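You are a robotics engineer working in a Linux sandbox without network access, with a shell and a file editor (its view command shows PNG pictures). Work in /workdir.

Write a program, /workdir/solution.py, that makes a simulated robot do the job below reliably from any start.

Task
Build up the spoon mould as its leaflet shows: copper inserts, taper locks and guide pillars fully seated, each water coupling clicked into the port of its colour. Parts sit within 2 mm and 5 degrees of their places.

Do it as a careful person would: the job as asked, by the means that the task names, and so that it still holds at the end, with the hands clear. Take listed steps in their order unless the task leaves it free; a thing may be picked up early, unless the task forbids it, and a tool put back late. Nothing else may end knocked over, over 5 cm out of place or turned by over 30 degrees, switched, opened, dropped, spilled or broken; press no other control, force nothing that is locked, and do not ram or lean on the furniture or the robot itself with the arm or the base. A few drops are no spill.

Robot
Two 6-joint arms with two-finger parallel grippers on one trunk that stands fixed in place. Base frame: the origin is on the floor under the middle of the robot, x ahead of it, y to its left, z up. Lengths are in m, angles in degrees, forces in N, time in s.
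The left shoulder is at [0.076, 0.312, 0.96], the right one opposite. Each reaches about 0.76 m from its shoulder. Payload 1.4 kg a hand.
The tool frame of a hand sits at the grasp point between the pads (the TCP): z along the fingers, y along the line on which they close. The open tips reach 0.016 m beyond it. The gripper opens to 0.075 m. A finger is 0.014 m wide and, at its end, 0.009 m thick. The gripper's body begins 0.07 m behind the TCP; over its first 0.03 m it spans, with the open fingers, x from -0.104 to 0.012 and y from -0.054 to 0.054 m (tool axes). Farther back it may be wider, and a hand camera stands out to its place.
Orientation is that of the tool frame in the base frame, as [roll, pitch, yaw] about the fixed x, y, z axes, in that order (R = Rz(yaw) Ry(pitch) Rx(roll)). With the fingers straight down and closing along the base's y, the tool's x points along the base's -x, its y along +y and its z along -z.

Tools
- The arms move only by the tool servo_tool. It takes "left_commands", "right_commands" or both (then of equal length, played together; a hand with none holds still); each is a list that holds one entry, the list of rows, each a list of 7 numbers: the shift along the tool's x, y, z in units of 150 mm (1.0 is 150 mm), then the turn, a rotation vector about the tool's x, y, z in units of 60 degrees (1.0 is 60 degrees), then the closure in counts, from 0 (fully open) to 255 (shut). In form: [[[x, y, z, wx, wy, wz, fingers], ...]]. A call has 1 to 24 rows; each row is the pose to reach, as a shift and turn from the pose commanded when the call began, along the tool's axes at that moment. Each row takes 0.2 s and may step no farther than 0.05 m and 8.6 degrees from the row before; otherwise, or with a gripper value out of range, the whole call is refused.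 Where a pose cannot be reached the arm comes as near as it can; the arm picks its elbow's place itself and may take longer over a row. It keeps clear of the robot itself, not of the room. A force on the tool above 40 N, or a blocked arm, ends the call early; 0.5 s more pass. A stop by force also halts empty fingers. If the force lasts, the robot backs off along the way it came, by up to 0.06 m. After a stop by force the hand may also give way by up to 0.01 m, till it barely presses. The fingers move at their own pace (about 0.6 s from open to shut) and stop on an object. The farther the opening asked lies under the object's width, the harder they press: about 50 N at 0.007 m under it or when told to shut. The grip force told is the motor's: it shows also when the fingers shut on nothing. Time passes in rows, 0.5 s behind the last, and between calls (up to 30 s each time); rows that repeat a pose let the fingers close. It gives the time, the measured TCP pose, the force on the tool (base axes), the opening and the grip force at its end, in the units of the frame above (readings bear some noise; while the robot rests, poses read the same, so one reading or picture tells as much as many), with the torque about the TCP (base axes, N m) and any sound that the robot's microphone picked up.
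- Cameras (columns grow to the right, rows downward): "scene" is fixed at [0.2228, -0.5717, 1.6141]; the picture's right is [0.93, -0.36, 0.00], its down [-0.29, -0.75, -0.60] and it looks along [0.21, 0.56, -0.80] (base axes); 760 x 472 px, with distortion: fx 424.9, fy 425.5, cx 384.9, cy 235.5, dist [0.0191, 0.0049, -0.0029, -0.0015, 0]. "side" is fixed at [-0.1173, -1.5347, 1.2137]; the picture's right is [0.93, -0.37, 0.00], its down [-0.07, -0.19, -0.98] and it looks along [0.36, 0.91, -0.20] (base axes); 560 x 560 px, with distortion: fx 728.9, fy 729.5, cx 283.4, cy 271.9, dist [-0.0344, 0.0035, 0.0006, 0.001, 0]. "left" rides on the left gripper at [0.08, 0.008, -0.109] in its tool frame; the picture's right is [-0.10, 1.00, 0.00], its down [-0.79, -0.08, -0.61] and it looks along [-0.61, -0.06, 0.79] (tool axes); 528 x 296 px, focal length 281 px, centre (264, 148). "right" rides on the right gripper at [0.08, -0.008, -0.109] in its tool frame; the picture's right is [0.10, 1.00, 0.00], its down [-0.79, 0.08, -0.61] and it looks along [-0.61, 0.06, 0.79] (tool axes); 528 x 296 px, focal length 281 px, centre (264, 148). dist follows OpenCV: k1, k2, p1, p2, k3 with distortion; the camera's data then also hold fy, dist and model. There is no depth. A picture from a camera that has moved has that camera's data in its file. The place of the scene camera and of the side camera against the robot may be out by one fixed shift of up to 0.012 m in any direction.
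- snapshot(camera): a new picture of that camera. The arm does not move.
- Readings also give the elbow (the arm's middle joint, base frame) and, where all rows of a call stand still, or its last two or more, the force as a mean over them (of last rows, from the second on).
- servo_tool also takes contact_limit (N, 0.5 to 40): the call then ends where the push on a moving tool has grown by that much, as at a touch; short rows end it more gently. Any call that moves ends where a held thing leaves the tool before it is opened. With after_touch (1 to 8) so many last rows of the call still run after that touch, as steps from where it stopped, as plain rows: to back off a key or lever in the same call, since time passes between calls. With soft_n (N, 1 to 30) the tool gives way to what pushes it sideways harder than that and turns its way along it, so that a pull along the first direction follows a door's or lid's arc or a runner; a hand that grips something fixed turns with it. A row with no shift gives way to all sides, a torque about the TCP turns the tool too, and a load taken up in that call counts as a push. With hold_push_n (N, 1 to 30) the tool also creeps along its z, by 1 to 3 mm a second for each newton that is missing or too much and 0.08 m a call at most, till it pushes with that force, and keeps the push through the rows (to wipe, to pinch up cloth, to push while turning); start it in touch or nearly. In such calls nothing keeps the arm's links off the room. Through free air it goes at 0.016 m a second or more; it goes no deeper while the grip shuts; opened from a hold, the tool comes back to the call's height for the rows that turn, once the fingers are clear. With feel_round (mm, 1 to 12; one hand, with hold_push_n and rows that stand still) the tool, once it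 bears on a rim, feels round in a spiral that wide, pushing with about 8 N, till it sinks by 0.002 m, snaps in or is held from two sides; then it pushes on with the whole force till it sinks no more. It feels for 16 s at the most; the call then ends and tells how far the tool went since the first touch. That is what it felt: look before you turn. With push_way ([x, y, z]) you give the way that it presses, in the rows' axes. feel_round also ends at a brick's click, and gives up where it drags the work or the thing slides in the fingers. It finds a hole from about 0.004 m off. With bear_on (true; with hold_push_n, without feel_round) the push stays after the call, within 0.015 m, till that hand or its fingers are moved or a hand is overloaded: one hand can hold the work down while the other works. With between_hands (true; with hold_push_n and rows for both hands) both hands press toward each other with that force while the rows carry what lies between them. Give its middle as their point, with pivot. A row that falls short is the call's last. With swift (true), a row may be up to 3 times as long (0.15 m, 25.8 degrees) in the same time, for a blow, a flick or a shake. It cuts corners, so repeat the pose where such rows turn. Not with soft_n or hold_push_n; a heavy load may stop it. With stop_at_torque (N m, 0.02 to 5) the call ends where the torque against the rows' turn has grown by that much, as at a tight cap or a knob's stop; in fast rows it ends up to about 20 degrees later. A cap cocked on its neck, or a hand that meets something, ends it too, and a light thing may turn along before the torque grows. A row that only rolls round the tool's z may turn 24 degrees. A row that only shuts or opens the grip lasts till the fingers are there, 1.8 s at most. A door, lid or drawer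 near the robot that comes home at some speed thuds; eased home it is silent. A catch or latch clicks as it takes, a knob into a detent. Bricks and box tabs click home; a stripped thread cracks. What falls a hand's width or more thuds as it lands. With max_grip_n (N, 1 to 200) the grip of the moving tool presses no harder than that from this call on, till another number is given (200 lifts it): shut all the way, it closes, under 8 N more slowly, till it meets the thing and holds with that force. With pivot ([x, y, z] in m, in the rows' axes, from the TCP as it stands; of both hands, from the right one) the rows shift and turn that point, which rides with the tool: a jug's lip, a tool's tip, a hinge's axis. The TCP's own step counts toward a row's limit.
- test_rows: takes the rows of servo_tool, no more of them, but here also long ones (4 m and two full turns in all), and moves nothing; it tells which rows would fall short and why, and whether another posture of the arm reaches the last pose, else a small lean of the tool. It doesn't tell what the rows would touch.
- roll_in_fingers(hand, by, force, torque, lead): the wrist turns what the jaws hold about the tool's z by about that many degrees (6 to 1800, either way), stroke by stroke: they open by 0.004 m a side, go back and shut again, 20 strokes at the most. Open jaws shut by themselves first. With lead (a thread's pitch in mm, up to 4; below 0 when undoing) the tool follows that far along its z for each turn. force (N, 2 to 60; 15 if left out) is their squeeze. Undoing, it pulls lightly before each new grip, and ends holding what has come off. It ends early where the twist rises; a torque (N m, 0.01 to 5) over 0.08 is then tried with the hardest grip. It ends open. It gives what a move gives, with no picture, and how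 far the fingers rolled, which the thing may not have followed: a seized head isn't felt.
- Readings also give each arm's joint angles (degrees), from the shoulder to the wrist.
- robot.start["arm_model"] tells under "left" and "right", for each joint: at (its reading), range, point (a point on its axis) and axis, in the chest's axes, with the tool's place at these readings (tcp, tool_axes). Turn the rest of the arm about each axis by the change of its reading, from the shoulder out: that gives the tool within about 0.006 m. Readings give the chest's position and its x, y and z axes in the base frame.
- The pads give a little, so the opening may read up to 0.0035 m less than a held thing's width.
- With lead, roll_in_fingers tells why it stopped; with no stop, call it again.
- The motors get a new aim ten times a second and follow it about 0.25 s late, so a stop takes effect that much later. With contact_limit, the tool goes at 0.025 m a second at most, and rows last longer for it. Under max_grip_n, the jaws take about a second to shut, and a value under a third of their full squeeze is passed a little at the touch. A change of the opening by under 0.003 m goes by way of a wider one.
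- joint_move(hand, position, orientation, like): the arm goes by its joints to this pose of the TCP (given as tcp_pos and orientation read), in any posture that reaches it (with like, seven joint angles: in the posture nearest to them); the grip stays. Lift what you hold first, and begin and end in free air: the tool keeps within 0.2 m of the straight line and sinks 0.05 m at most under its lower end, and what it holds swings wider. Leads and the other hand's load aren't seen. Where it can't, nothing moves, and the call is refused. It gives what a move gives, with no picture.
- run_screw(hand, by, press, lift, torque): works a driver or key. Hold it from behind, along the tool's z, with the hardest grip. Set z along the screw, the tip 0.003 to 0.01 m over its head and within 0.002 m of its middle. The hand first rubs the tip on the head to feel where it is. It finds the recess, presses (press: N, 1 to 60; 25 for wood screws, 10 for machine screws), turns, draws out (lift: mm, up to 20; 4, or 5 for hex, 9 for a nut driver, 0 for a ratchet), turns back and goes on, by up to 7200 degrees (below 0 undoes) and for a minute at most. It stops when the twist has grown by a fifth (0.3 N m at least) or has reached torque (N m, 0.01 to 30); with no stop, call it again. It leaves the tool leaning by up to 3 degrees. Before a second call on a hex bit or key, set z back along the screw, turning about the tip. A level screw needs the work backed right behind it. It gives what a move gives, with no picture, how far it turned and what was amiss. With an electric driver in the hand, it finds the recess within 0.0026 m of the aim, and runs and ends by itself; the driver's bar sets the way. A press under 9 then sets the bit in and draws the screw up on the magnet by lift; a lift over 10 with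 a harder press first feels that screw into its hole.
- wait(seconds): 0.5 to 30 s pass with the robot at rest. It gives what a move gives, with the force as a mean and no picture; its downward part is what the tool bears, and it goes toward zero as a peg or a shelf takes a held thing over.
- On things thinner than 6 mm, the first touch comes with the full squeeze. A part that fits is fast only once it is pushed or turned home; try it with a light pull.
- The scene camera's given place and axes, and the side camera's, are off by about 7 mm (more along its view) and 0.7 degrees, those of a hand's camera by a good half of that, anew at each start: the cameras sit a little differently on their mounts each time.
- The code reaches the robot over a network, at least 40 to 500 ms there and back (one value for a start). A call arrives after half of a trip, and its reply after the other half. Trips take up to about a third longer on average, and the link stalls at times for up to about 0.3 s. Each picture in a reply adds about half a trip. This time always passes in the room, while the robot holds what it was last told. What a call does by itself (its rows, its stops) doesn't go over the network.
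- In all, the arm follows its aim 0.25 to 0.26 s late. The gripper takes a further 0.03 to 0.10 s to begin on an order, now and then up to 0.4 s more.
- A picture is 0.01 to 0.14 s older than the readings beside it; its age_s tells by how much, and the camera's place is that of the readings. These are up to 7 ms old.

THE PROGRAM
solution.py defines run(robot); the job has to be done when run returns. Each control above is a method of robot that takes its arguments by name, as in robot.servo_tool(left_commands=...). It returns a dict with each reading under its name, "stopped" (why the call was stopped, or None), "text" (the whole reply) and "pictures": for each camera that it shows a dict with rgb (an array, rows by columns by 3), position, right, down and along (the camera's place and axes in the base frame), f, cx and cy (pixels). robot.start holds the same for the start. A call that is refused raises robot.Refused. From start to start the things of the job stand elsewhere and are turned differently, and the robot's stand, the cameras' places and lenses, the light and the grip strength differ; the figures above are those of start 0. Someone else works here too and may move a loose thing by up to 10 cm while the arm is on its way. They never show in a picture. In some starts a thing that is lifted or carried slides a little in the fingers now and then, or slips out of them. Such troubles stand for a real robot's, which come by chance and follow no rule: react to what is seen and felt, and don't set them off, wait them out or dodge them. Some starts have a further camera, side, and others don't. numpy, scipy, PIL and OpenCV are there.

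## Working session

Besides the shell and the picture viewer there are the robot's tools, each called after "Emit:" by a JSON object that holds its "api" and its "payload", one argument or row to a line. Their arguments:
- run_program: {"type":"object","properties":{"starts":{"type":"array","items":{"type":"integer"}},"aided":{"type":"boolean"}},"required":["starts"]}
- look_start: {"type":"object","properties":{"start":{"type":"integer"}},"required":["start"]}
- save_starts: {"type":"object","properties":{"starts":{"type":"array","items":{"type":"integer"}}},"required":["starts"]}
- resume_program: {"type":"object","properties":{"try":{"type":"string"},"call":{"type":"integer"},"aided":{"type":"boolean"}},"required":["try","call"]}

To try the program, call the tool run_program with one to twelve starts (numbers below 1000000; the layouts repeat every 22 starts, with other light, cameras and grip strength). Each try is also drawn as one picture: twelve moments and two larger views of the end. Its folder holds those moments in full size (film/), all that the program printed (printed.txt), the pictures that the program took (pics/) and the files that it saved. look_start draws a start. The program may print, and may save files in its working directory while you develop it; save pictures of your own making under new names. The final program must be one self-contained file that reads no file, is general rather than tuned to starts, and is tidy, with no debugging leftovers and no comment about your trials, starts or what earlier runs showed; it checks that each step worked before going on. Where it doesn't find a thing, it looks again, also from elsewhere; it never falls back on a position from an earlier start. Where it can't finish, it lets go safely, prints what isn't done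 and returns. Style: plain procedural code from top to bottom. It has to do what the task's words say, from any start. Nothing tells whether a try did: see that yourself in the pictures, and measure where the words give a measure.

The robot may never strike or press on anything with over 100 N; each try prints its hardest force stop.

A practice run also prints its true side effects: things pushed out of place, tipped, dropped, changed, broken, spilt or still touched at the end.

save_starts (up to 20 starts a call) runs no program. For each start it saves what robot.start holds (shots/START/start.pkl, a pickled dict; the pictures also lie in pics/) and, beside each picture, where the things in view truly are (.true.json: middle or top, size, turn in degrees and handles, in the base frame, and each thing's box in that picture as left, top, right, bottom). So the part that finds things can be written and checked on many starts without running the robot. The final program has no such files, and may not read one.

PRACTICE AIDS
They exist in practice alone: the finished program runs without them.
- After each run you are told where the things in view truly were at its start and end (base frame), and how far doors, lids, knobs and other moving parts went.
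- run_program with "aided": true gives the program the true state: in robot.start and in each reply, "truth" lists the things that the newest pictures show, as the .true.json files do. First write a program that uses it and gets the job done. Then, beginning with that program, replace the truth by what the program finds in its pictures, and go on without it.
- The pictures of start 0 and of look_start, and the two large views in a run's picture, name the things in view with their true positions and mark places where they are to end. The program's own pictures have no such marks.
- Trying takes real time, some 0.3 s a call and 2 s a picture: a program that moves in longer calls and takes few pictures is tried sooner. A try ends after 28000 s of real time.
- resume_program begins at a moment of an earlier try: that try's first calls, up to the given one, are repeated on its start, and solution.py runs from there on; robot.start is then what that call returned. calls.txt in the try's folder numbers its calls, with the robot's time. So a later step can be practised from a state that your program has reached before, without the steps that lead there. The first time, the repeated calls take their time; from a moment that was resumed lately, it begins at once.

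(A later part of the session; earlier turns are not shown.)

```bash
cd /workdir; cat src/7_find.py src/5_parts.py
```

```text
# ---------------------------------------------------------------- finding things on the table

UNSEEN, OTHER, GREEN, STEEL, COPPER, DARK, RED, BLUE = range(8)
SURE = 0.62
# For each kind: its colour, and points inside it (mm) that mostly show in that colour. A lying part gleams along its axis.
SLEEVE = [(0, y, z) for y in (-5, 0, 5) for z in (20, 24)]
COLOURS = {'insert': (COPPER, [(x, y, 13) for x in (-21, 0, 19) for y in (-10, 10)]), 'red': (RED, SLEEVE), 'blue': (BLUE, SLEEVE),
           'lock': (DARK, [(0, way * r, z) for r, z in ((6, 7), (8, 17), (5.5, 26)) for way in (-1, 0, 1)]),
           'pillar': (STEEL, [(0, 0, 28), (0, 0, 66), (0, 0, 72)]), 'thick': (STEEL, [(0, 0, 28), (0, 0, 66), (0, 0, 72)])}
LYING_LEANS = {'lock': (90,), 'red': (62, 90, 118), 'blue': (62, 90, 118), 'pillar': (94,), 'thick': (94,)}


def tints(view):
    """Redness, blueness and brightness of each pixel, as logarithms."""
    c = np.log(cv2.GaussianBlur(view.rgb.astype(np.float32), (0, 0), 0.7) + 6)
    return np.dstack([c[..., 0] - c[..., 1], c[..., 2] - c[..., 1], c[..., 1]])


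def table_grid(step, height=0.0):
    x, y = np.meshgrid(*(np.arange(a * MM, b * MM, step) for a, b in zip(TABLE_LOW, TABLE_HIGH)), indexing='ij')
    return np.c_[x.ravel(), y.ravel(), np.full(x.size, TABLE + height)]


def in_sight(view, points, things):
    seen = (sample(view.free, project(view, points)) > 0) & (apply(inverse(view.pose), points)[:, 2] > 0.04)
    if seen.any():
        seen[seen] = ~hidden(things, points[seen], view.pose[:3, 3])
    return seen


def table_colour(views):
    """The table's tints in these views of one camera."""
    points, things = table_grid(0.01), scenery()
    points = points[points[:, 0] < 0.1]
    return np.median(np.vstack([sample(tints(view), project(view, points[in_sight(view, points, things)])) for view in views]), 0)


def label(view):
    """Sort a view's pixels by their colour against the table's."""
    red, blue, light = np.moveaxis(tints(view) - view.arm.table, 2, 0)
    view.labels = np.select([red > 0.75, (red < -0.2) & (blue - red > 0.55), (light < -1.05) & (np.abs(red) < 0.4) & (blue < 0.45),
                             (red > 0.24) & (blue < 0.04), (np.abs(red) > 0.3) | (np.abs(blue) > 0.3), red + blue > 0.09],
                            [RED, BLUE, DARK, COPPER, OTHER, STEEL], GREEN).astype(np.uint8)


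def colours_at(views, points, things):
    """The colour that each view shows at each point."""
    found = np.zeros((len(views), len(points)), int)
    for row, view in zip(found, views):
        seen = in_sight(view, points, things)
        columns, rows = project(view, points[seen]).round().astype(int).T
        row[seen] = view.labels[rows, columns]
    return found


def find_leaflet(views):
    """The leaflet's pose, from where the green of the table ends at its edges."""
    rims = [((0, y, 0), (0, 0, 5)) for y in range(-200, 201, 25)]
    rims += [((0, 210 * way, z), (0, -5 * way, 0)) for way in (1, -1) for z in range(8, 70, 12)]
    places, inward = np.array(rims).transpose(1, 0, 2) * MM
    things = [block(np.eye(4), *box) for box in [PLATE] + RACKS + NEIGHBOURS]
    middle = np.array([0.0, 0.15, 0.0])
    for limits, steps in (((9, 0.056, 0.16), (3, 0.008, 0.01)), ((2, 0.006, 0.015), (1, 0.002, 0.003))):
        grid = middle + np.stack(np.meshgrid(*map(span, limits, steps)), -1).reshape(-1, 3)
        poses = np.array([frame(rot_z(yaw) @ rot_y(LEAFLET_LEAN), (x, y, TABLE)) for yaw, x, y in grid])
        inner, outer = (colours_at(views, apply_each(poses, places + way * inward).reshape(-1, 3), things) for way in (1, -1))
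        score = ((inner == STEEL) & (outer == GREEN)).reshape(len(views), len(grid), -1).sum((0, 2))
        middle = grid[score.argmax()]
    S.log.append(('leaflet', middle, score.max())) #DEV
    return poses[score.argmax()]


def heart(kind):
    """The point of a part that shows its colour most surely."""
    return {'insert': 13, 'lock': 17, 'red': 22, 'blue': 22}.get(kind, 70) * MM * UP


def rests(kind, fallen):
    """The poses in which a part can rest with its heart above the origin."""
    if kind == 'insert':
        turns = [np.eye(3), rot_x(90), rot_x(-90), rot_x(180), rot_y(90), rot_y(-90)] if fallen else [np.eye(3)]
    else:
        turns = [rot_y(tilt) for tilt in LYING_LEANS[kind]] if fallen else [np.eye(3)]
    poses = []
    for R in turns:
        middle, low = R @ heart(kind), (SHAPES[kind].points @ R.T)[:, 2].min()
        yaws = range(0, 360 if fallen else 180, 15) if fallen or kind == 'insert' else [0]
        poses += [frame(rot_z(yaw)) @ frame(R, -np.r_[middle[:2], low]) for yaw in yaws]
    return poses


def open_outline(shape, pose, things):
    """A part's outline without the edges that other things hide when it is near this pose."""
    def outline(eye):
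        edges = shape.outline(eye)
        return edges[~hidden(things, apply(pose, edges[:, :3] * MM), apply(pose, eye * MM))]
    return outline


def colour_share(views, kind, poses, things):
    """For each pose of a part, how well the views agree with its colour."""
    colour, probes = COLOURS[kind]
    points = apply_each(poses, np.array(probes) * MM)
    found = colours_at(views, points.reshape(-1, 3), things).reshape(len(views), len(poses), -1)
    return ((found == colour).sum((0, 2)) / ((found != UNSEEN).sum((0, 2)) + 0.5 * len(probes)))


def nearest_views(views, point, things, count):
    seeing = [view for view in views if in_sight(view, point[None], things)[0]]
    return sorted(seeing, key=lambda view: length(view.pose[:3, 3] - point))[:count]


def floor_under(points):
    """Height of what a part would rest on at these places."""
    heights = np.full(len(points), TABLE)
    pockets = [(place.mouth - (19, 31, 0), place.mouth + (19, 31, 11 if place.part else -13)) for place in S.places[:4]]
    for low, high in [BED, PLATE, MANIFOLD, RUNNER] + RACKS + pockets:
        heights[((points[:, :2] > np.array(low[:2]) * MM) & (points[:, :2] < np.array(high[:2]) * MM)).all(1)] = high[2] * MM
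    return heights


def open_cells(step):
    """Places where a loose part may be."""
    cells = table_grid(step)
    sheet = apply(inverse(S.leaflet), cells)
    cells[:, 2] = floor_under(cells)
    return cells[(sheet[:, 0] < 0) | (np.abs(sheet[:, 1]) > 0.212)]


def mark_known(view, things):
    """Mark in a view how far off the known things are, where the bare table should show, and where no known edge runs."""
    (height, width), eye = view.free.shape, view.pose[:3, 3]
    pixels = np.mgrid[:height:2, :width:2][::-1].reshape(2, -1).T + 0.5
    rays = view.pose[:3, :3] @ np.c_[(pixels - view.centre) / view.focal, np.ones(len(pixels))].T
    depths = table = (TABLE - eye[2]) / np.minimum(rays[2], -0.01)
    for thing in things:
        ways, start = thing.inward[:3, :3] @ rays + 1e-9, apply(thing.inward, eye)[:, None]
        a, b = (-thing.half[:, None] - start) / ways, (thing.half[:, None] - start) / ways
        enters, leaves = np.minimum(a, b).max(0), np.maximum(a, b).min(0)
        depths = np.where((0 < enters) & (enters < leaves), np.minimum(depths, enters), depths)
    spots = (eye + (rays * table).T)[:, :2] / MM
    bare = (depths == table) & (spots > TABLE_LOW).all(1) & (spots < TABLE_HIGH).all(1)
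    depths, bare = (x.reshape(-1, (width + 1) // 2).astype(np.float32) for x in (depths, bare))
    edges = np.abs(cv2.Laplacian(1 / depths, -1, borderType=cv2.BORDER_REPLICATE)) * depths > 0.003
    maps = (depths, cv2.erode(bare, np.ones((5, 5))), edges.astype(np.uint8))
    depths, bare, edges = (cv2.resize(x, (width, height), interpolation=cv2.INTER_NEAREST) for x in maps)
    _, pixels, normals, _ = edge_pixels(view, mould_outline, np.eye(4))
    strokes = pixels[:, None] + normals[:, None, ::-1] * [[4, -4], [-4, 4]]
    cv2.polylines(edges, np.clip(strokes, -4000, 4000).round().astype(np.int32), False, 1, 3)
    view.depths, view.bare, view.plain = depths * view.free, bare > 0, edges == 0


def expect(views):
    things = scenery()
    for view in views:
        mark_known(view, things)


def glance(view, points):
    """Rows and columns of points in a marked view, and which of them show."""
    local = apply(inverse(view.pose), points)
    pixels = local[..., :2] / np.maximum(local[..., 2:], 0.005) * view.focal + view.centre
    columns, rows = np.moveaxis(np.clip(pixels + 0.5, 0, np.subtract(view.free.shape[::-1], 1)).astype(int), -1, 0)
    return (rows, columns), (0.04 < local[..., 2]) & (local[..., 2] < view.depths[rows, columns] + 0.002)


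def colour_votes(views, colour, points):
    """For each point, in how many views it has this colour and in how many it shows."""
    votes = np.zeros((2, *points.shape[:-1]))
    for view in views:
        where, shows = glance(view, points)
        votes += shows & (view.labels[where] == colour), shows
    return votes


def sketch_votes(view, kind, poses):
    """For each pose of a part, how well the new edges and colours in a view bear it out, and by how many points."""
    shape, colour, poses = SHAPES[kind], COLOURS[kind][0], poses.copy()
    if kind != 'insert':
        poses[:, :3, 1] = np.cross(poses[:, :3, 2], view.pose[:3, 3] - poses[:, :3, 3])
        poses[:, :3, 1] /= length(poses[:, :3, 1])[:, None]
    points, ahead = (apply_each(poses, (shape.sketch[:, :3] + step * shape.sketch[:, 3:6]) * MM) for step in (0, 1))
    (where, shows), (x, y) = glance(view, points), np.moveaxis(project(view, ahead) - project(view, points), -1, 0)
    ridges = view.ridges[where]
    support = (ridges[..., 0] * (y * y - x * x) - 2 * ridges[..., 1] * x * y) / (x * x + y * y + 1e-9) * view.plain[where]
    where, _ = glance(view, apply_each(poses, shape.sketch[:, :3] * MM * [0.5, 0.5, 0.9] + UP * 0.05 * shape.height))
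    support += 0.3 * ((view.labels[where] == colour) & (view.bare[where] | (colour != STEEL)))
    return np.array([(support * shows).sum(1), shows.sum(1)]) * np.minimum(1, 0.25 / length(poses[:, :3, 3] - view.pose[:3, 3])) ** 2


def ball_heights(field, radius):
    """Over each cell of a distance field, the height at which the middle of a ball comes to rest."""
    heights = (FIELD_LOW[2] + FIELD_STEP * np.arange(FIELD_SIZE[2])).astype(np.float32)
    return np.maximum(np.where(field < radius, heights + np.minimum(radius - field, FIELD_STEP), -1).max(2), TABLE + radius)


def propped_poses(shape, cells, field):
    """For each heading and cell, the pose in which a turned part lies lowest with its middle over the cell."""
    balls = [(z * MM - shape.height / 2, r) for a, b, r in shape.bodies for z in np.linspace(a + 2, b - 2, 1 + (b - a) // 9)]
    floors = {r: ball_heights(field, r * MM) for _, r in balls}
    for yaw in np.arange(0, 360, 7.5):
        turns = np.array([rot_z(yaw) @ rot_y(tilt) for tilt in range(30, 151, 4)])
        axes = turns[:, :, 2]
        heights = np.max([sample(floors[r], ((cells[:, None] + axes * z - FIELD_LOW) / FIELD_STEP)[..., 1::-1]) - axes[:, 2] * z
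                          for z, r in balls], 0)
        poses = np.tile(np.eye(4), (len(cells), 1, 1))
        poses[:, :3, :3] = turns[heights.argmin(1)]
        poses[:, :3, 3] = np.c_[cells[:, :2], heights.min(1)] - poses[:, :3, 2] * shape.height / 2
        yield poses


def guesses(views, kind, fallen, cells):
    """Likely poses of a part of this kind over these cells, the best first."""
    shape, postures, (colour, probes) = SHAPES[kind], rests(kind, fallen), COLOURS[kind]
    rises = np.arange(0.01, 0.04, 0.008) if fallen else [apply(postures[0], heart(kind))[2]]
    agree, show = colour_votes(views, colour, cells[:, None] + np.outer(rises, UP))
    cells = cells[(agree / (show + 0.5)).max(1) > 0.4]
    resting = (shifted(np.tile(posture, (len(cells), 1, 1)), cells) for posture in postures)
    propped = propped_poses(shape, cells, distance_field(bodies(), S.field)) if fallen and kind != 'insert' else []
    best = []
    for poses in chain(resting, propped) if len(cells) else []:
        agree, show = colour_votes(views, colour, apply_each(poses, np.array(probes) * MM)).sum(2)
        poses = poses[agree / (show + 0.5 * len(probes)) > 0.35]
        support, count = votes = np.zeros((2, len(poses)))
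        for view in views:
            near = glance(view, apply_each(poses, np.array(probes) * MM))[1].any(1) & (length(poses[:, :3, 3] - view.pose[:3, 3]) < 0.5)
            votes[:, near] += sketch_votes(view, kind, poses[near])
        score = support / (count + 15)
        order = np.argsort(-score)
        _, firsts = np.unique(np.floor(poses[order, :2, 3] / 0.02), return_index=True, axis=0)
        best += [(score[i], poses[i].copy()) for i in order[firsts] if score[i] > 0.03]
    return np.array([pose for _, pose in sorted(best, key=lambda pair: -pair[0])]).reshape(-1, 4, 4)


def grounding(found, things):
    """1 for a part that rests on something, less the more it floats or is sunk; it may be sunk in an open place."""
    gap = clearance(apply(found.pose, found.shape.points), things)
    in_place = any(not place.part and length((found.spot - place.mouth * MM)[:2]) < 0.03 for place in S.places)
    return 1 - np.clip(((gap if in_place else abs(gap)) - 0.002) / 0.015, 0, 0.4)


def fit_part(views, kind, pose, things, loose=False):
    """Fit a resting part to the views; loose if it may lean on something."""
    middle = apply(pose, heart(kind))
    near = nearest_views(views, middle, things, 8)
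    if not near:
        return Record(kind=kind, shape=SHAPES[kind], pose=pose, support=0.0, merit=0.0, colour=0.0, views=0, spot=middle)
    tip, rise = (8, 0.003) if loose else (0.1, 0.0005)
    found = fit(near, open_outline(SHAPES[kind], pose, things), pose, frame(p=middle), [tip, tip, 8, 0.004, 0.004, rise], (4, 3, 2, 2))
    found.kind, found.shape, found.views = kind, SHAPES[kind], len(near)
    found.spot = apply(found.pose, UP * found.shape.height / 2)
    found.colour = colour_share(views, kind, found.pose[None], things)[0]
    found.support = found.share * found.count / (found.count + 20) * grounding(found, things)
    found.merit = found.support * min(1, found.colour / 0.5)
    return found


def best_of(finds):
    return max(finds, key=lambda found: found.merit)


def fit_leaning(views, found, things):
    """A better fit of a part, if there is one among the ways in which it may be propped up."""
    axes, near = frame(p=found.spot), nearest_views(views, found.spot, things, 5)
    if not near:
        return found
    tips, shifts = span(24, 12), span(0.006, 0.003)
    moves = move_grid(axes, tips, tips, span(12, 12), shifts, shifts, np.arange(-0.009, 0.016, 0.003))
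    pose = search(near, open_outline(found.shape, found.pose, things), found.pose, moves, axes, [8, 8, 8, 0.004, 0.004, 0.004], 5).pose
    other = fit_part(views, found.kind, pose, things, True)
    return other if other.merit > found.merit + 0.04 else found


def best_variant(views, kinds, pose, things, loose):
    """The best reading of the same edges: either way round, and as any of these kinds."""
    centre = frame(p=UP * SHAPES[kinds[0]].height / 2)
    turns = [rot_z(180), rot_x(180), rot_y(180)] if kinds[0] == 'insert' else [rot_x(180)]
    poses = [pose] + [pose @ centre @ frame(R) @ inverse(centre) for R in turns]
    fits = [fit_part(views, kind, other, things, loose) for kind in kinds for other in poses if loose or lean(other) < 20]
    for found in fits if kinds[0] == 'insert' else []:
        found.merit = found.support * min(1, max(one.colour for one in fits) / 0.5)
    for found in fits: found.fits = sorted(round(one.merit, 2) for one in fits)[::-1] #DEV
    return best_of(fits)


def find_parts(views, kinds, fallen, count, cells):
    """Up to so many parts of these like kinds that no known part accounts for, the surest first."""
    things, taken, found, kind = scenery(), bodies(), [], kinds[0]
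    poses, shape, tries = guesses(views, kind, fallen, cells), SHAPES[kind], 0
    while len(poses) and tries < count + 8 and sum(one.merit > SURE for one in found) < count:
        middles = poses[:, :2, 3] + poses[:, :2, 2] * shape.height / 2
        close, upmost = length(middles - middles[0]) < 0.012, np.abs(poses[:, 2, :3]).argmax(1)
        rivals = [[pose for pose in poses[close & (upmost == axis)][:3] if clearance(apply(pose, shape.points), taken, floor=-1) > -0.003]
                  for axis in range(3)]
        roughs = [best_of(fit_part(views, kind, pose, things, fallen) for pose in group) for group in rivals if group]
        poses, tries = poses[~close], tries + bool(roughs)
        if not roughs:
            continue
        if fallen and tries < 4 and best_of(roughs).merit < 0.75:
            roughs = [fit_leaning(views, rough, things) for rough in roughs]
        rough = best_of(roughs)
        best = best_variant(views, kinds, rough.pose, things, fallen) if rough.merit > 0.3 else rough
        if best.merit > 0.4:
            found, taken = found + [best], taken + part_blocks(best)
    return sorted(found, key=lambda one: -one.merit)
# ---------------------------------------------------------------- the parts

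def turned_outline(profile, sign):
    """Outline of a turned part with this profile of (height, radius), mm. The outside is to the right of the way."""
    heights, radii = np.array(profile, float).T
    slopes = np.arctan2(np.diff(radii), np.diff(heights) + 1e-9)
    bulges = np.diff(np.r_[math.pi / 2, slopes, -math.pi / 2]) < -0.3
    rims = np.vstack([ring((0, 0, z), r, max(14, round(3 * r))) for z, r in zip(heights[bulges], radii[bulges])])
    depths = np.linspace(-1, 1, 49)[:, None] ** 3 * 40 + np.linspace(-1, 1, 49)[:, None] * 20

    def outline(eye):
        edges, out = [rims], [rims[:, :3] * [1, 1, 0]]
        for (z0, r0), (z1, r1) in zip(profile, profile[1:]):
            cosine = (r0 + (r1 - r0) / max(z1 - z0, 1e-6) * (eye[2] - z0)) / max(length(eye[:2]), 1e-6)
            if z1 - z0 > 2.9 and abs(cosine) < 1:
                for way in (1, -1):
                    spoke = rot_z(bearing(eye) + way * math.degrees(math.acos(cosine)))[:, 0]
                    edges.append(line(spoke * r0 + UP * z0, spoke * r1 + UP * z1, max(3, round((z1 - z0) / 2.5)), 0))
                    out.append(np.tile(spoke, (len(edges[-1]), 1)))
        edges, out = np.vstack(edges), np.vstack(out)
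        sight = (edges[:, :3] - eye) / length(edges[:, :3] - eye)[:, None]
        rays = edges[:, None, :3] + sight[:, None] * depths
        inside = length(rays[..., :2]) < np.interp(rays[..., 2], heights + 1e-6 * np.arange(len(heights)), radii, 0, 0) - 0.3
        edges[:, 3:6] *= np.sign((np.cross(sight, edges[:, 3:6]) * out).sum(1) + 1e-9)[:, None]
        edges[:, 6] = sign
        return edges[~inside.any(1)]

    return outline


def turned_shape(profile, bodies, weight, sign=0):
    """bodies are the plain cylinders that stand for it when keeping clear: bottom, top and radius."""
    points = np.vstack([ring((0, 0, z), r, 10)[:, :3] for a, b, r in bodies for z in np.linspace(a, b, 2 + int(b - a) // 10)])
    flanks = [line((0, way * r0, z0), (0, way * r1, z1), round((z1 - z0) / 6 + 0.3))
              for (z0, r0), (z1, r1) in zip(profile, profile[1:]) for way in (1, -1) if z1 - z0 > 2.9]
    ends = [line((0, -r / 2, z), (0, r / 2, z), 2) for z, r in (profile[0], profile[-1])]
    return Record(outline=turned_outline(profile, sign), points=points * MM, weight=weight, height=profile[-1][0] * MM,
                  sketch=np.vstack(flanks + ends), bodies=bodies, boxes=[((-r, -r, a), (r, r, b)) for a, b, r in bodies])


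def pillar_shape(r, weight):
    profile = [(0, r - 1.5), (1.5, r), (26, r), (26, r + 3), (30, r + 3), (30, r), (68, r), (74.5, r - 1.3), (76, r - 2.8)]
    return turned_shape(profile, [(0, 26, r), (26, 30, r + 3), (30, 76, r)], weight)


def coupling_shape():
    profile = [(0, 3.6), (1.5, 4.8), (14, 4.8), (14, 8.8), (15, 9.4), (31, 9.4), (32, 8.7), (32, 4.7), (37, 4.7), (38, 3.9),
               (41, 3.9), (42, 4.4), (45.2, 4.4), (46, 3.8)]
    return turned_shape(profile, [(0, 14, 5), (14, 32, 10), (32, 46, 4.5)], 0.4)


# An insert seen from above, with its bowl towards +x (mm).
INSERT = np.array([(-31, -19), (31, -19), (31, 8.5), (20.5, 19), (-31, 19)], float)
INSERT_HEIGHT = 24
BOWL = np.array([(-27, 4.2), (-11.5, 6.8), (-5, 11), (5, 12.7), (15, 11), (22, 6.5), (25, 0)])
BOWL_EDGES = loop(np.vstack([BOWL, BOWL[-2::-1] * [1, -1]]), INSERT_HEIGHT, 4)


def insert_outline(eye):
    ways = np.roll(INSERT, -1, 0) - INSERT
    facing = ((eye[:2] - INSERT) * ways[:, ::-1] * [1, -1]).sum(1) > 0
    edges = [BOWL_EDGES] if eye[2] > INSERT_HEIGHT + 0.3 * length(eye) else []
    for i, (a, b) in enumerate(zip(INSERT, np.roll(INSERT, -1, 0))):
        for z, seen in ((INSERT_HEIGHT, eye[2] > INSERT_HEIGHT), (0.8, eye[2] < 0)):
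            if seen or facing[i]:
                edges.append(line([*a, z], [*b, z], round(math.dist(a, b) / 3.5)))
        if facing[i] != facing[i - 1]:
            edges.append(line([*a, 0], [*a, INSERT_HEIGHT], 8))
    return np.vstack(edges)


def insert_shape():
    box = ((-31, -19, 0), (31, 19, INSERT_HEIGHT))
    points = np.vstack([loop(INSERT, z, 9)[:, :3] for z in (0, 12, 24)] + [np.c_[INSERT, np.full(5, z)] for z in (0, 24)])
    sketch = np.vstack([loop(INSERT, z, 14) for z in (0, INSERT_HEIGHT)] + [line([*a, 0], [*a, INSERT_HEIGHT], 2) for a in INSERT])
    return Record(outline=insert_outline, sketch=sketch, points=points * MM, weight=4.0, height=INSERT_HEIGHT * MM, boxes=[box])


SHAPES = {'insert': insert_shape(), 'red': coupling_shape(), 'blue': coupling_shape(),
          'lock': turned_shape([(0, 8.5), (1.3, 9.8), (12, 9.8), (12, 12.9), (22.5, 12.9), (22.5, 10), (33.5, 7.7), (34.5, 7)],
                               [(0, 12, 10), (12, 22, 13.5), (22, 35, 10.5)], 1.0, 1),
          'pillar': pillar_shape(8, 1.2), 'thick': pillar_shape(10, 1.8)}
```

```bash
cd /workdir; cat src/9_look.py; sed -n 1,45p src/4_mould.py; cat t128.py; cat ld.py; cat src/9_zdev.py
```

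```text
# ---------------------------------------------------------------- looking round

# Views of the first look round: target x and y (mm), distance, steepness and swing.
SURVEY = {'left': [(-20, 30, 0.40, 55, 0), (-130, 170, 0.36, 72, -25), (-60, 260, 0.34, 65, 15),
                   (90, 220, 0.32, 58, 5), (-130, -60, 0.36, 62, 0), (70, 0, 0.33, 50, -10),
                   (110, 70, 0.26, 70, -20), (0, 60, 0.24, 30, 25), (-20, 100, 0.26, 38, -45)],
          'right': [(-20, -40, 0.40, 55, 0), (-130, -230, 0.36, 72, 25), (70, -260, 0.32, 58, -5),
                    (-130, 0, 0.36, 62, 0), (70, -80, 0.33, 50, 10), (110, -70, 0.26, 70, 20),
                    (0, -60, 0.24, 30, -25), (-20, -150, 0.26, 38, 45)]}
# Where the left hand goes, and the right one opposite, while the mould is not found: base frame x, y, z and heading.
SEARCH_POSES = [(0.25, 0.42, 1.0, 0), (0.10, 0.52, 1.05, 60), (0.22, 0.22, 1.08, 0), (0.36, 0.40, 1.08, -10), (0.25, 0.42, 1.0, 0)]


def locate_mould():
    """The mould's pose in the base frame, or None. The arms make way for the fixed cameras if they have to."""
    pictures = S.robot.start['pictures']
    for x, y, z, heading in SEARCH_POSES:
        for name in ('scene', 'side', 'left', 'right'):
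            pose = find_mould(make_view(pictures[name])) if name in pictures else None
            if pose is not None:
                return pose
        for arm in S.arms:
            joint_move(arm, backward(arm.side, frame(hand_axes(heading * arm.side, 5), [x, y * arm.side, z])))
        pictures = {name: S.robot.snapshot(camera=name)['pictures'][name] for name in pictures}
    return None


def learn_from(view, doubts):
    """Place a view by the mould in it, and calibrate its arm by that."""
    arm = view.arm
    view.pose = tool_pose(arm, view.q) @ arm.mount
    cover_fingers(view, 4)
    view.placed = sight_mould(view, doubts)
    if view.placed:
        floor = np.diag(np.r_[np.radians([0.15] * 3), [0.0007] * 3] ** 2)
        scatter = np.linalg.inv(view.placed.information + np.eye(6)) + floor
        arm.sights.append(Record(q=view.q, pose=view.pose, weight=np.linalg.inv(np.linalg.cholesky(scatter))))
        calibrate(arm)


def go_to_view(arm, target, *how):
    """Take a hand to where it sees the target as `viewpoint` is asked to. False if there is no such place."""
    if other_arm(arm).held is None:
        park(other_arm(arm))
    M = viewpoint(arm, target, *how)
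    if M is not None:
        arm.closure = 0
        travel(arm, M)
    return M is not None


def survey(arm):
    """Look at the mould and the table from all round, and calibrate an arm by the mould."""
    views, measured = [], False
    for x, y, *how in SURVEY[arm.name]:
        if repeat(go_to_view, 2, arm, np.array([x * MM, y * MM, TABLE / 2]), *how):
            views.append(hand_view(arm, 0))
            measured = measured or measure_mount(arm, views)
            learn_from(views[-1], (8,) if len(arm.sights) < 2 else (0, 8))
    for view in views:
        if not view.placed:
            learn_from(view, (0, 3))
    arm.table = table_colour(views)
    for view in views:
        label(view)
    return views


def cover_hand(view, arm):
    """Take another arm's hand out of a view."""
    M, finger = tool_pose(arm), FINGER_POINTS + [0, arm.width / MM / 2, 0]
    for body in (finger, finger * [1, -1, 1], BODY_POINTS[BODY_POINTS[:, 0] <= 12], BODY_POINTS[BODY_POINTS[:, 0] > 12]):
        if apply(inverse(view.pose) @ M, body * MM)[:, 2].min() > 0.02:
            cover(view, apply(M, body * MM), 2)


def loose_parts():
    return [part for part in S.parts if part.pose is not None and not part.seated and part.in_hand is None]


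def lose(part):
    part.last_spot, part.pose, part.in_hand, part.seated = part.pose[:3, 3], None, None, False


def notice_gaps(view, without):
    """Count the parts as lost that this view should show and does not."""
    for part in loose_parts():
        (colour, probes), things = COLOURS[part.kind], scenery(part)
        shown = colours_at([view], apply(part.pose, np.array(probes) * MM), things)[0]
        if part is not without and UNSEEN not in shown and colour not in shown and length((part.pose - view.pose)[:3, 3]) < 0.45:
            found = fit([view], open_outline(part.shape, part.pose, things), part.pose, part.pose, [0.3, 0.3, 1, 0.003, 0.003, 0.002])
            note('   gap?', part.kind, part.pose[:2, 3] / MM, shown, round(found.share, 2), found.count) #DEV
            if found.share < 0.35 and found.count > 30:
                lose(part)


def placed_view(arm, subject=None):
    """A hand view that is put right by the mould in it, if enough of that shows. So is the arm's pose."""
    view = hand_view(arm)
    cover_hand(view, other_arm(arm))
    free = view.free.copy()
    if arm.held is not None:
        arm.held.pose = tool_pose(arm) @ arm.held.in_hand
    for part in S.parts:
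        if part.pose is not None and not part.seated and apply(inverse(view.pose) @ part.pose, part.shape.points)[:, 2].min() > 0.02:
            cover(view, apply(part.pose, part.shape.points), 3)
    view.placed = sight_mould(view, (0, 3))
    view.edges, view.sighted, view.state = edge_pixels(view, mould_outline, np.eye(4))[1], S.log[-1], pickle.dumps([(p.pose, p.seated, p.in_hand) for p in S.parts]) #DEV
    view.free = free
    if view.placed:
        arm.fix = view.pose @ inverse(tool_pose(arm) @ arm.mount) @ arm.fix
    label(view)
    notice_gaps(view, subject)
    return view


def look_at(target, distance, steepness, swings, subject=None, across=(0, 0, 0)):
    """Views of a spot by the nearer arm, or by the one that is at work if it is not much farther; else by the other."""
    for arm in sorted(S.arms, key=lambda one: length(shoulder_of(one) - target) + 0.15 * parked(one)):
        views = [placed_view(arm, subject) for swing in swings
                 if arm.held is None and repeat(go_to_view, 2, arm, target, distance, steepness, swing, None, across)]
        if views:
            break
    return views


def groove_depths(view, pose, things, way):
    """How far the brass narrows in the middle of one end of a coupling, for each flank in view (mm)."""
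    side = rot_z(bearing(apply(inverse(pose), view.pose[:3, 3])) + 90)[:, 0]
    brass = np.maximum(view.arm.table[1] - tints(view)[..., 1], 0)
    heights = 23 + way * np.array([11.5, 12.3, 13, 15.5, 16.5, 17.5, 19.7, 20.3, 21])
    depths = []
    for flank in (side, -side):
        points = apply(pose, (heights[:, None, None] * UP + np.arange(6.5, 1.9, -0.25)[:, None] * flank) * MM)
        if in_sight(view, points[:, 4:12].reshape(-1, 3), things).all():
            inward = np.maximum.accumulate(sample(brass, project(view, points)), 1)
            radii = 0.25 * np.clip(inward / max(np.median(inward[:, -1]), 0.2), 0, 1).sum(1).reshape(3, 3).mean(1)
            depths.append((radii[0] + radii[2]) / 2 - radii[1])
    return depths


def check_ends(part):
    """Look at a coupling from the side, and turn its pose round if the groove is at the other end."""
    evidence, things = 0.0, scenery(part)
    for swing in (-25, 25, 70):
        middle = frame(p=apply(part.pose, UP * part.shape.height / 2))
        for view in look_at(middle[:3, 3], 0.17, 15 + 0.6 * min(lean(part.pose), 180 - lean(part.pose)), [swing], part, part.pose[:3, 2]):
            moves = move_grid(view.pose, span(1.5, 0.75), span(1.5, 0.75), 0, 0, 0, 0)
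            found = search([view], open_outline(part.shape, part.pose, things), part.pose, moves, middle, np.repeat([2, 0.002], 3), 2)
            for way in (1, -1) if found.share > 0.5 else ():
                evidence += way * np.clip(np.array(groove_depths(view, found.pose, things, way)) - 0.3, -0.4, 0.4).sum()
            eye = apply(inverse(found.pose), view.pose[:3, 3]) - UP * 0.023; mark([view], part, found.pose) #DEV
            note(f'   ends v{len(S.views) - 1} share {found.share:.2f} d {length(eye):.2f} el {bearing([length(eye[:2]), eye[2]]):.0f}', [np.round(groove_depths(view, found.pose, things, way), 2).tolist() for way in (1, -1)], round(evidence, 2)) #DEV
        if abs(evidence) > 0.8:
            break
    if evidence < 0:
        part.pose = part.pose @ frame(rot_x(180), UP * part.shape.height)
        part.fallen = True


def lost_parts():
    return sorted((part for part in S.parts if part.pose is None), key=lambda part: part.searches)


def lost_like(kind):
    """The lost parts that look like this kind, and their kinds."""
    parts = [part for part in lost_parts() if part.kind.replace('thick', 'pillar') == kind.replace('thick', 'pillar')]
    return parts, sorted({part.kind for part in parts})


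def claim(found):
    """Give a find's pose to a lost part of its kind, unless a known part is there."""
    part = next((part for part in lost_parts() if part.kind == found.kind), None)
    if part is not None and clearance(found.spot[None], bodies(), floor=-1) > 0:
        part.pose, part.fallen, part.searches = found.pose, lean(found.pose) > 12, 0
        part.confirmed = part.last_spot is not None and length(found.pose[:3, 3] - part.last_spot) < 0.005
        note(f'   claim {found.kind} merit {found.merit:.2f} at', found.spot / MM, f'lean {lean(found.pose):.0f}', found.fits) #DEV
        if part.fallen and part.kind in COUPLINGS:
            check_ends(part)


def take_stock(views, cells):
    """Give the lost parts their poses where the views leave no doubt. Returns the doubtful finds, the best first."""
    doubts = []
    for fallen in (False, True):
        expect(views if lost_parts() else [])
        for kind in ('insert', 'lock', 'red', 'blue', 'pillar'):
            parts, kinds = lost_like(kind)
            for found in find_parts(views, kinds, fallen, len(parts), cells) if parts else []:
                note(f'   stock {found.kind} fallen={fallen} merit {found.merit:.2f} views {found.views} colour {found.colour:.2f} at', found.spot / MM, f'lean {lean(found.pose):.0f}', found.fits) #DEV
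                if not fallen and found.views > 1 and found.merit > (SURE if parts[0].last_spot is None else 0.75):
                    claim(found)
                elif found.merit > 0.43:
                    doubts.append(found)
    return sorted(doubts, key=lambda found: -found.merit)


def supple_share(views, found, things):
    """The share of a part's edges that show if each view may be a little off its place."""
    outline = open_outline(found.shape, found.pose, things)
    fits = [fit([view], outline, found.pose, view.pose, np.repeat([0.15 if view.placed else 0.5, 0.0005], 3), (4, 3, 2))
            for view in nearest_views(views, apply(found.pose, heart(found.kind)), things, 8)]
    return sum(one.share * one.count for one in fits) / max(sum(one.count for one in fits), 1)


def examine(views, doubt, cells):
    """The best reading of a doubtful find in these views; standing is likelier than lying."""
    things, kinds = scenery(), lost_like(doubt.kind)[1] or [doubt.kind]
    cells = cells[length((cells - doubt.spot)[:, :2]) < doubt.shape.height / 2 + 0.01]
    expect(views)
    again = fit_leaning(views, fit_part(views, doubt.kind, doubt.pose, things, True), things)
    fallen = [best_variant(views, kinds, again.pose, things, True)] + find_parts(views, kinds, True, 1, cells)
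    standing = find_parts(views, kinds, False, 1, cells)
    for found in standing:
        found.merit += 0.07
    found = best_of(standing + fallen)
    found.merit *= max(1, supple_share(views, found, things) / found.share) if found.merit > 0.3 else 1
    note(f'   examine {found.kind} merit {found.merit:.2f} views {found.views} colour {found.colour:.2f} at', found.spot / MM, f'lean {lean(found.pose):.0f}', found.fits) #DEV
    return found


def search_table(views):
    """Look until no part is lost, beginning round the spot where one was last, and asking less of a find as it goes on."""
    examined, visited, spots, cells = [], [], open_cells(0.04), open_cells(0.003)
    for turn_number in range(8):
        around = lost_parts()[0].last_spot
        near = cells[:, 2] == TABLE if around is None else length(cells[:, :2] - around[:2]) < 0.125 + 0.08 * turn_number
        looks = 0
        for doubt in take_stock(views, cells[near]) if views else []:
            known = any(length(doubt.spot - found.spot) < 0.015 and doubt.merit < found.merit + 0.1 for found in examined)
            if looks < 2 + len(lost_parts()) // 2 and lost_like(doubt.kind)[0] and not known:
                views, looks = views + look_at(doubt.spot, 0.2, 50, (-30, 30)), looks + 1
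                examined.append(examine(views, doubt, cells))
                if examined[-1].merit > 0.63:
                    claim(examined[-1])
        for found in sorted(examined, key=lambda found: -found.merit):
            if found.merit > 0.63 - 0.02 * turn_number:
                claim(found)
        if not lost_parts():
            return
        seen = sum(in_sight(view, spots + UP * 0.012, scenery()) * 1.0 for view in views) + np.zeros(len(spots))
        seen += sum(3 * (length(spots - spot) < 0.08) for spot in visited) + (0 if around is None else length(spots - around) / 0.06)
        visited.append(spots[seen.argmin()])
        views = views[-26:] + look_at(visited[-1], 0.34, 65, (-20, 20))
    for part in lost_parts():
        part.searches += 1
# ---------------------------------------------------------------- the mould and the calibration

# Solid blocks of the mould and the two racks beside it: low and high corner, mm.
PLATE = ((-90, -122, -40), (90, 122, 0))
RUNNER = ((-48.2, -12.9, 0), (48.2, 12.9, 10.9))
MANIFOLD = ((-44.4, 127.6, -40), (44.4, 168, -5.9))
BED = ((-90, -146, -40), (90, 171, -26.2))
RACKS = [((-100, -248.6, -40), (100, -200, -13.6)), ((-3.2, 214.1, -40), (93.4, 255, -20))]
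# The next work place: its rig, its leaflet and its hoses.
NEIGHBOURS = [((15, -800, -40), (130, -338, 35)), ((150, -800, -40), (360, -410, 230)), ((-195, -800, -40), (-40, -415, -24))]
TABLE_LOW, TABLE_HIGH = np.array([-235, -420]), np.array([300, 315])
COUPLINGS = ('red', 'blue')
SEAT_DEPTH = {'insert': 0.013, 'lock': 0.012, 'red': 0.014, 'blue': 0.014, 'pillar': 0.026, 'thick': 0.026}


def new_places():
    """Where the parts go, in the order of the leaflet; mouth is the middle of the opening (mm)."""
    rows = [('insert', (x, y, 0)) for x in (31, -31) for y in (47, -47)]
    rows += [('lock', (72, 0, 0)), ('lock', (-72, 0, 0)), ('red', (24, 147.8, -5.9)), ('blue', (-24, 147.8, -5.9))]
    rows += [('pillar', (66, 102, 0)), ('pillar', (66, -102, 0)), ('pillar', (-66, 102, 0)), ('thick', (-66, -102, 0))]
    return [Record(kind=kind, mouth=np.array(mouth, float), part=None, misses=0) for kind, mouth in rows]


def mouth_pose(place):
    """A part's pose just as it enters its place."""
    return frame(rot_z(math.copysign(90, place.mouth[1])), place.mouth * MM)


def seat_pose(place):
    return shifted(mouth_pose(place), -UP * SEAT_DEPTH[place.kind])


def rim(edges, chamfer, eye):
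    """The dark edge of a chamfered opening: the chamfer's foot where its face shows, else its top."""
    inward = np.cross(UP, edges[:, 3:6])
    shows = ((eye - edges[:, :3]) * (inward + UP)).sum(1) > 0
    edges[:, :3] -= chamfer * np.where(shows[:, None], UP, inward)
    return edges


def mould_outline(eye):
    """The edges of the mould, its racks and the parts that are home, as far as they show from the eye."""
    edges = [oblong(*PLATE, 0, 9), oblong(*RUNNER, RUNNER[1][2], 8), oblong(*MANIFOLD, MANIFOLD[1][2], 8, -1),
             oblong(*BED, BED[1][2], 12)] + [oblong(low, high, high[2], 12, -1) for low, high in RACKS]
    blocks = [RUNNER, MANIFOLD, (PLATE[0], (90, 122, -3))] + RACKS
from ld import *
fs=sorted(glob.glob('runs/056_start323/pics/*_right.png'))[-5:]+['runs/056_start323/pics/000_side.png']
ims=[]
for f in fs:
    i=cv2.imread(f)
    if i is None: continue
    ims.append(text(np.ascontiguousarray(cv2.resize(i[::-1,::-1],None,fx=1.3,fy=1.3) if 'right' in f else cv2.resize(i,(385,385))),f[-14:]))
sheet(ims,2)
core.restore('runs/052_start301/S.pkl',False);S.field=distance_field(fixtures());S.failures=[]
print('leaflet',S.leaflet[:3,3]/MM,bearing(S.leaflet[:3,1]),'shoulder',shoulder_of(S.arms[1])/MM)
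p=S.places[-1].part;S.places[-1].part=None;p.seated=False;p.fallen=True;p.takes=0
for a in S.arms: a.q=rest_joints(a);a.held=None;a.fix=np.eye(4)
for yaw in (14,104,194,284):
    R=rot_z(yaw)@rot_y(94);p.pose=frame(R,np.array([.266,-.253,-.028])-R[:,2]*.038)
    m=choose_move(S.places[-1])
    if m is None: print(yaw,None);continue
    a=m.arm;h=grip_pose(m);q=reach(a,h);e,w,_=links(a.side,q)
    print(yaw,round(m.cost,1),m.note,'q',q.round(),'z',h[:3,2],'elbow',apply(a.base,e)/MM,'wrist',apply(a.base,w)/MM)
from core import *
import core
import pickle,glob,json,sys,time
np.set_printoptions(precision=2,suppress=True,linewidth=190)
def load(d):
    if isinstance(d,int): d=sorted(glob.glob(f'runs/0*_start{d}/S.pkl'))[0][:-6]
    elif '/' not in d: d=sorted(glob.glob('runs/'+d.replace(':','_start')+('' if ':' in d else '*')))[0]
    core.restore(d+'/S.pkl');return S
def pic(v,sc=1,marks=(),dim=True,crop=None):
    im=v.rgb.copy()
    if dim: im[v.free==0]=im[v.free==0]*[.6,.4,.6]
    if crop is not None:
        c,w,h=crop;o=np.round(np.array(c)-np.array([w,h])/2/sc)
        im=cv2.warpAffine(im,np.array([[sc,0,-o[0]*sc+sc/2-.5],[0,sc,-o[1]*sc+sc/2-.5]]),(w,h),flags=cv2.INTER_CUBIC)
    else: im=cv2.resize(im,None,fx=sc,fy=sc,interpolation=cv2.INTER_CUBIC);o=0
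    for U,col in marks:
        for u in U:
            if np.abs(u).max()<3000: cv2.circle(im,tuple(np.round(((u-o+.5)*sc-.5)*16).astype(int).tolist()),12,col,-1,cv2.LINE_AA,4)
    return np.ascontiguousarray((im[::-1,::-1] if getattr(v,'arm',None) else im)[:,:,::-1])
def sheet(ims,cols,out='v/a.png'):
    h=max(i.shape[0] for i in ims);w=max(i.shape[1] for i in ims);ims=[cv2.copyMakeBorder(i,0,h-i.shape[0],0,w-i.shape[1],0) for i in ims]
    while len(ims)%cols: ims.append(ims[0]*0)
    cv2.imwrite(out,np.vstack([np.hstack(ims[k:k+cols]) for k in range(0,len(ims),cols)]))
def text(im,t): cv2.putText(im,str(t),(3,14),0,.5,(0,255,255),1);return im
HAVE=[0,1,2,3,5,7,10,11,14,15,18]
def old(n):
    s=pickle.load(open(sorted(glob.glob(f'runs/0*_start{n}/S.pkl'))[0],'rb'))
    S.base=s['first_base'];S.places=new_places();S.log=[];S.arms=s['arms'];S.views=s['views'][1:];S.parts=[]
    for v in S.views: v.image=cv2.GaussianBlur(np.sqrt(v.rgb.astype(np.float32)*255),(0,0),.6);v.ridges=edge_field(v.image,.8,1.3)
    return true_parts(n)
def rd(d): return sorted(glob.glob('runs/'+d.replace(':','_start')))[0]
def resurvey(d,quiet=False):
    core.restore(rd(d)+'/S0.pkl',False)
    S.views=S.views[:15];S.log=[];S.places=new_places();S.caution=.03
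    S.parts=[Record(kind=p.kind,shape=SHAPES[p.kind],pose=None,in_hand=None,width=0.,fallen=False,seated=False,takes=0,last_spot=None,searches=0,doubts=0,confirmed=False) for p in S.places]
    S.leaflet=frame(rot_y(LEAFLET_LEAN),(0.125,-0.04,TABLE))
    for a in S.arms:
        q=a.q;a.__dict__.update(vars(new_arm(a.name,a.side)));calibrate(a);a.q=rest_joints(a);own=[];m=False
        for v in [v for v in S.views if v.arm is a]:
            revive(v);v.free[3:-3,3:-3]=1;own.append(v);m=m or measure_mount(a,own);learn_from(v,(8,) if len(a.sights)<2 else (0,8))
        for v in own:
            if not v.placed: learn_from(v,(0,3))
        a.table=table_colour(own)
        for v in own: label(v)
    S.leaflet=find_leaflet(S.views);S.field=distance_field(fixtures())
    if not quiet: print(d,' '.join(f'{l[1][0]}{l[2]}:{l[3]:.2f}' for l in S.log if l[0]=='sight'),S.log[-1][1:])
    return S.views
SURV={0:'018:110',1:'017:1',2:'017:2',3:'018:113',4:'019:114',5:'018:115',6:'019:116',7:'018:117',8:'018:118',9:'017:9',10:'018:120',11:'019:121',12:'019:122',13:'018:123',14:'018:124',15:'020:15',16:'020:16',17:'020:17',18:'020:18',19:'020:19',20:'020:20',21:'020:21'}
FALL={(7,'blue'):(104,60,-.025),(7,'pillar'):(178,94,-.030),(11,'blue'):(21,90,-.0305),(13,'blue'):(17,90,-.0305)}
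def world(n):
    core.restore(f'v/surv{n}.pkl',False);S.views=[];S.log=[];S.places=new_places();S.failures=[]
    B=S.base
    if n==11: S.base=inverse(frame(None,[.525,0,.78]))
    T=true_parts(n);S.base=B;S.parts=[]
    for place in S.places:
        p=next(p for p in T if p.kind==place.kind);T=[o for o in T if o is not p];S.parts.append(p);p.failed=[];p.width=0
        if p.tilt:
            c=apply(p.pose,[0,0,.011 if p.kind=='blue' else .01]);b=FALL[n,p.kind]
            R=rot_z(b[0])@rot_y(b[1]);p.pose=frame(R,np.r_[c[:2],b[2]]-R[:,2]*p.shape.height/2)
    for a in S.arms: a.q=rest_joints(a);a.held=None;a.fix=np.eye(4)
    S.field=distance_field(fixtures())
def at_view(run,i):
    S=load(run);S.field=distance_field(fixtures());st=pickle.loads(S.views[i].state)
    for p,(P,seated,ih) in zip(S.parts,st): p.pose,p.seated,p.in_hand=P,seated,None
    for pl in S.places:
        if pl.part is not None and not pl.part.seated: pl.part=None
    for p in S.parts:
        if p.seated: min(S.places,key=lambda pl:length(pl.mouth[:2]*MM-p.pose[:2,3])).part=p
    for a in S.arms: a.fix=np.eye(4);a.q=rest_joints(a);a.held=None
    S.failures=[]
    return S


import pickle,glob,json,sys,time,os,traceback
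np.set_printoptions(precision=1,suppress=True,linewidth=190,legacy='1.25')
T0=time.time()
import resource
def note(*a): print(*a) if a[0].startswith(' ') else print(*a,f'[t={S.clock:.0f} real={time.time()-T0:.0f} cpu={time.process_time():.0f} m={resource.getrusage(0).ru_maxrss//1024} v={len(S.views)}]')
def mark(views,part,pose):
    for v in views: v.marks=edge_pixels(v,part.shape.outline,pose)[1]
def keep(view):
    S.views.append(view)
    if len(S.views)>50:
        for v in S.views[:-44]: v.image=v.ridges=v.labels=v.depths=v.bare=v.plain=None
    if time.process_time()>1500 or S.clock>4000: raise TimeoutError('dev limit')
def surveyed():
    dump('S0.pkl')
    if os.path.exists('/workdir/survey_only'): raise TimeoutError('survey only')
def dump(name='S.pkl'):
    vs=[Record(**{k:(cv2.imencode('.jpg',x,[1,97,cv2.IMWRITE_JPEG_SAMPLING_FACTOR,cv2.IMWRITE_JPEG_SAMPLING_FACTOR_444])[1] if k=='rgb' and name=='S.pkl' else cv2.imencode('.png',x)[1] if k=='free' else x) for k,x in vars(v).items() if k not in('image','ridges','labels','depths','bare','plain')}) for v in S.views]
    for p in S.parts: p.shape=None
    pickle.dump({**{k:x for k,x in vars(S).items() if k not in('robot','field')},'views':vs},open(name,'wb'))
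    for p in S.parts: p.shape=SHAPES[p.kind]
def revive(v):
    v.image=cv2.GaussianBlur(np.sqrt(v.rgb.astype(np.float32)*255),(0,0),.6);v.ridges=edge_field(v.image,.8,1.3);v.tolerance=edge_tolerance(v.image)
    if getattr(getattr(v,'arm',None),'table',None) is not None: label(v)
def restore(f,live=True):
    for k,x in pickle.load(open(f,'rb')).items(): setattr(S,k,x)
    for p in S.parts: p.shape=SHAPES[p.kind];p.searches=getattr(p,'searches',0)
    for v in S.views:
        if v.rgb.ndim<3: v.rgb=cv2.imdecode(v.rgb,1)
        if v.free.ndim<2 or v.free.shape[1]==1: v.free=cv2.imdecode(v.free,0)
    for v in S.views if live else []: revive(v)
KIND={'cavity insert':'insert','guide pillar':'pillar','thick guide pillar':'thick','taper lock':'lock','blue water coupling':'blue','red water coupling':'red'}
def true_mould():
    M=inverse(S.base)
    if abs(bearing(M[:3,0]))>20: return frame(rot_z(-45),[.443,-.159,.78])
    return frame(None,[round((M[0,3]-.025)/.05)*.05+.025,round(M[1,3]/.05)*.05,.78])
def true_parts(n):
    th={};B=inverse(true_mould())
    for f in glob.glob(f'/workdir/shots/{n%22}/pics/*.true.json'):
        for t in json.load(open(f))['things']:
            if t['name'] in KIND: th[tuple(t['centre'])]=t
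    return [Record(kind=KIND[t['name']],shape=SHAPES[KIND[t['name']]],seated=False,in_hand=None,takes=0,last_spot=None,fallen=bool(t['tilt']),tilt=t['tilt'],pose=B@frame(rot_z(t['yaw']),np.array(t['centre'])-[0,0,t['size'][2]/2])) for k,t in sorted(th.items())]
def said(reply):
    S.clock=reply['time_s']
    extra=[l for l in reply['text'].split('\n') if l and not l.startswith(('time_s','left_','right_','chest')) and 'joints allow' not in l and 'stops so far' not in l[:20] or 'stopped in' in l]
    if extra: print('   SAID',reply['time_s'],' | '.join(extra)[:300])
_run=run;_fill=fill
def fill(place):
    if place is S.places[0]: dump('S1.pkl')
    return _fill(place)
def run(robot):
    import contextlib
    with open('log.txt','w',buffering=1) as f,contextlib.redirect_stdout(f):
        try:
            if os.path.exists('/workdir/exp.py'): S.robot=robot;exec(open('/workdir/exp.py').read(),globals())
            else: _run(robot)
        except TimeoutError as e: print(e)
        except Exception: traceback.print_exc(file=f)
        finally: note('END');dump()
    L=open('log.txt').read().split('\n');print('\n'.join([' / '.join(l.split(': ')[-1][:22] for l in L if l.startswith('Trying'))[:300]]+[l[:200] for l in L[-3:]]))
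```

```bash
cd /workdir; ls runs/056_start323 | head; sed -n '520,580p' runs/056_start323/calls.txt | cut -c1-260; tail -5 runs/056_start323/calls.txt | cut -c1-260; sort runs/056_start323/printed.txt | uniq -c | cut -c1-300
```

```text
calls.txt
film
film.png
pics
printed.txt
solution.py
520 1080.8 s servo_tool
521 1081.9 s servo_tool
522 1083.0 s servo_tool
523 1086.0 s servo_tool
524 1087.7 s wait
525 1088.7 s joint_move
526 1092.6 s servo_tool
527 1093.5 s joint_move
528 1093.8 s snapshot
529 1097.5 s servo_tool
530 1098.4 s joint_move
531 1098.6 s snapshot
532 1105.5 s servo_tool
533 1124.8 s servo_tool
534 1126.5 s wait
535 1127.4 s joint_move
536 1140.7 s servo_tool
537 1142.4 s wait
538 1143.3 s joint_move
539 1156.2 s servo_tool
540 1157.9 s wait
541 1158.9 s joint_move
542 1172.8 s servo_tool
543 1174.5 s wait
544 1175.5 s joint_move
545 1188.6 s servo_tool
546 1190.3 s wait
547 1191.2 s joint_move
548 1204.3 s servo_tool
549 1206.0 s wait
550 1206.9 s joint_move
551 1221.9 s servo_tool
552 1223.6 s wait
553 1224.6 s joint_move
554 1235.0 s servo_tool
555 1236.7 s wait
556 1237.6 s joint_move
557 1250.8 s servo_tool
558 1252.5 s wait
559 1253.4 s joint_move
560 1267.0 s servo_tool
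561 1268.7 s wait
562 1269.6 s joint_move
563 1282.5 s servo_tool
564 1284.2 s wait
565 1285.1 s joint_move
566 1300.0 s servo_tool
567 1301.7 s wait
568 1302.7 s joint_move
569 1317.8 s servo_tool
570 1319.5 s wait
571 1320.4 s joint_move
572 1335.1 s servo_tool
573 1336.8 s wait
574 1337.7 s joint_move
575 1350.4 s servo_tool
576 1352.1 s wait
577 1353.1 s joint_move
578 1366.8 s servo_tool
579 1368.5 s wait
580 1369.5 s joint_move
622 1589.4 s joint_move
623 1603.7 s servo_tool
624 1605.4 s wait
625 1606.3 s joint_move
626 1610.2 s servo_tool
      1 Not done: thick
     10 Trying again: the right arm was stopped: stopped in row 12 (right hand): the arm was blocked (forearm on something outside); the commanded pose is now the measured one
      6 Trying again: the right arm was stopped: stopped in row 13 (right hand): the arm was blocked (forearm on something outside); the commanded pose is now the measured one
      1 Trying again: the right arm was stopped: stopped in row 14 (right hand): the arm was blocked (forearm on something outside); the commanded pose is now the measured one
      1 Trying again: the right arm was stopped: stopped in row 20 (right hand): the arm was blocked (forearm on something outside); the commanded pose is now the measured one
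      6 Trying again: the right arm was stopped: stopped in row 8 (right hand): the arm was blocked (forearm on something outside); the commanded pose is now the measured one
      1 Trying again: the right arm was stopped: stopped in row 8 (right hand): the held thing left the tool; the commanded pose is now the measured one
      7 Trying again: the right arm was stopped: stopped in row 9 (right hand): the arm was blocked (forearm on something outside); the commanded pose is now the measured one
```

```bash
cd /workdir; cat > solution.py <<'E'
def run(robot):
    print(robot.start['text'])
    for name in ('scene', 'side', 'right', 'left'):
        try:
            robot.snapshot(camera=name)
        except robot.Refused as e:
            print(e)
E
```

```text
(no output)
```

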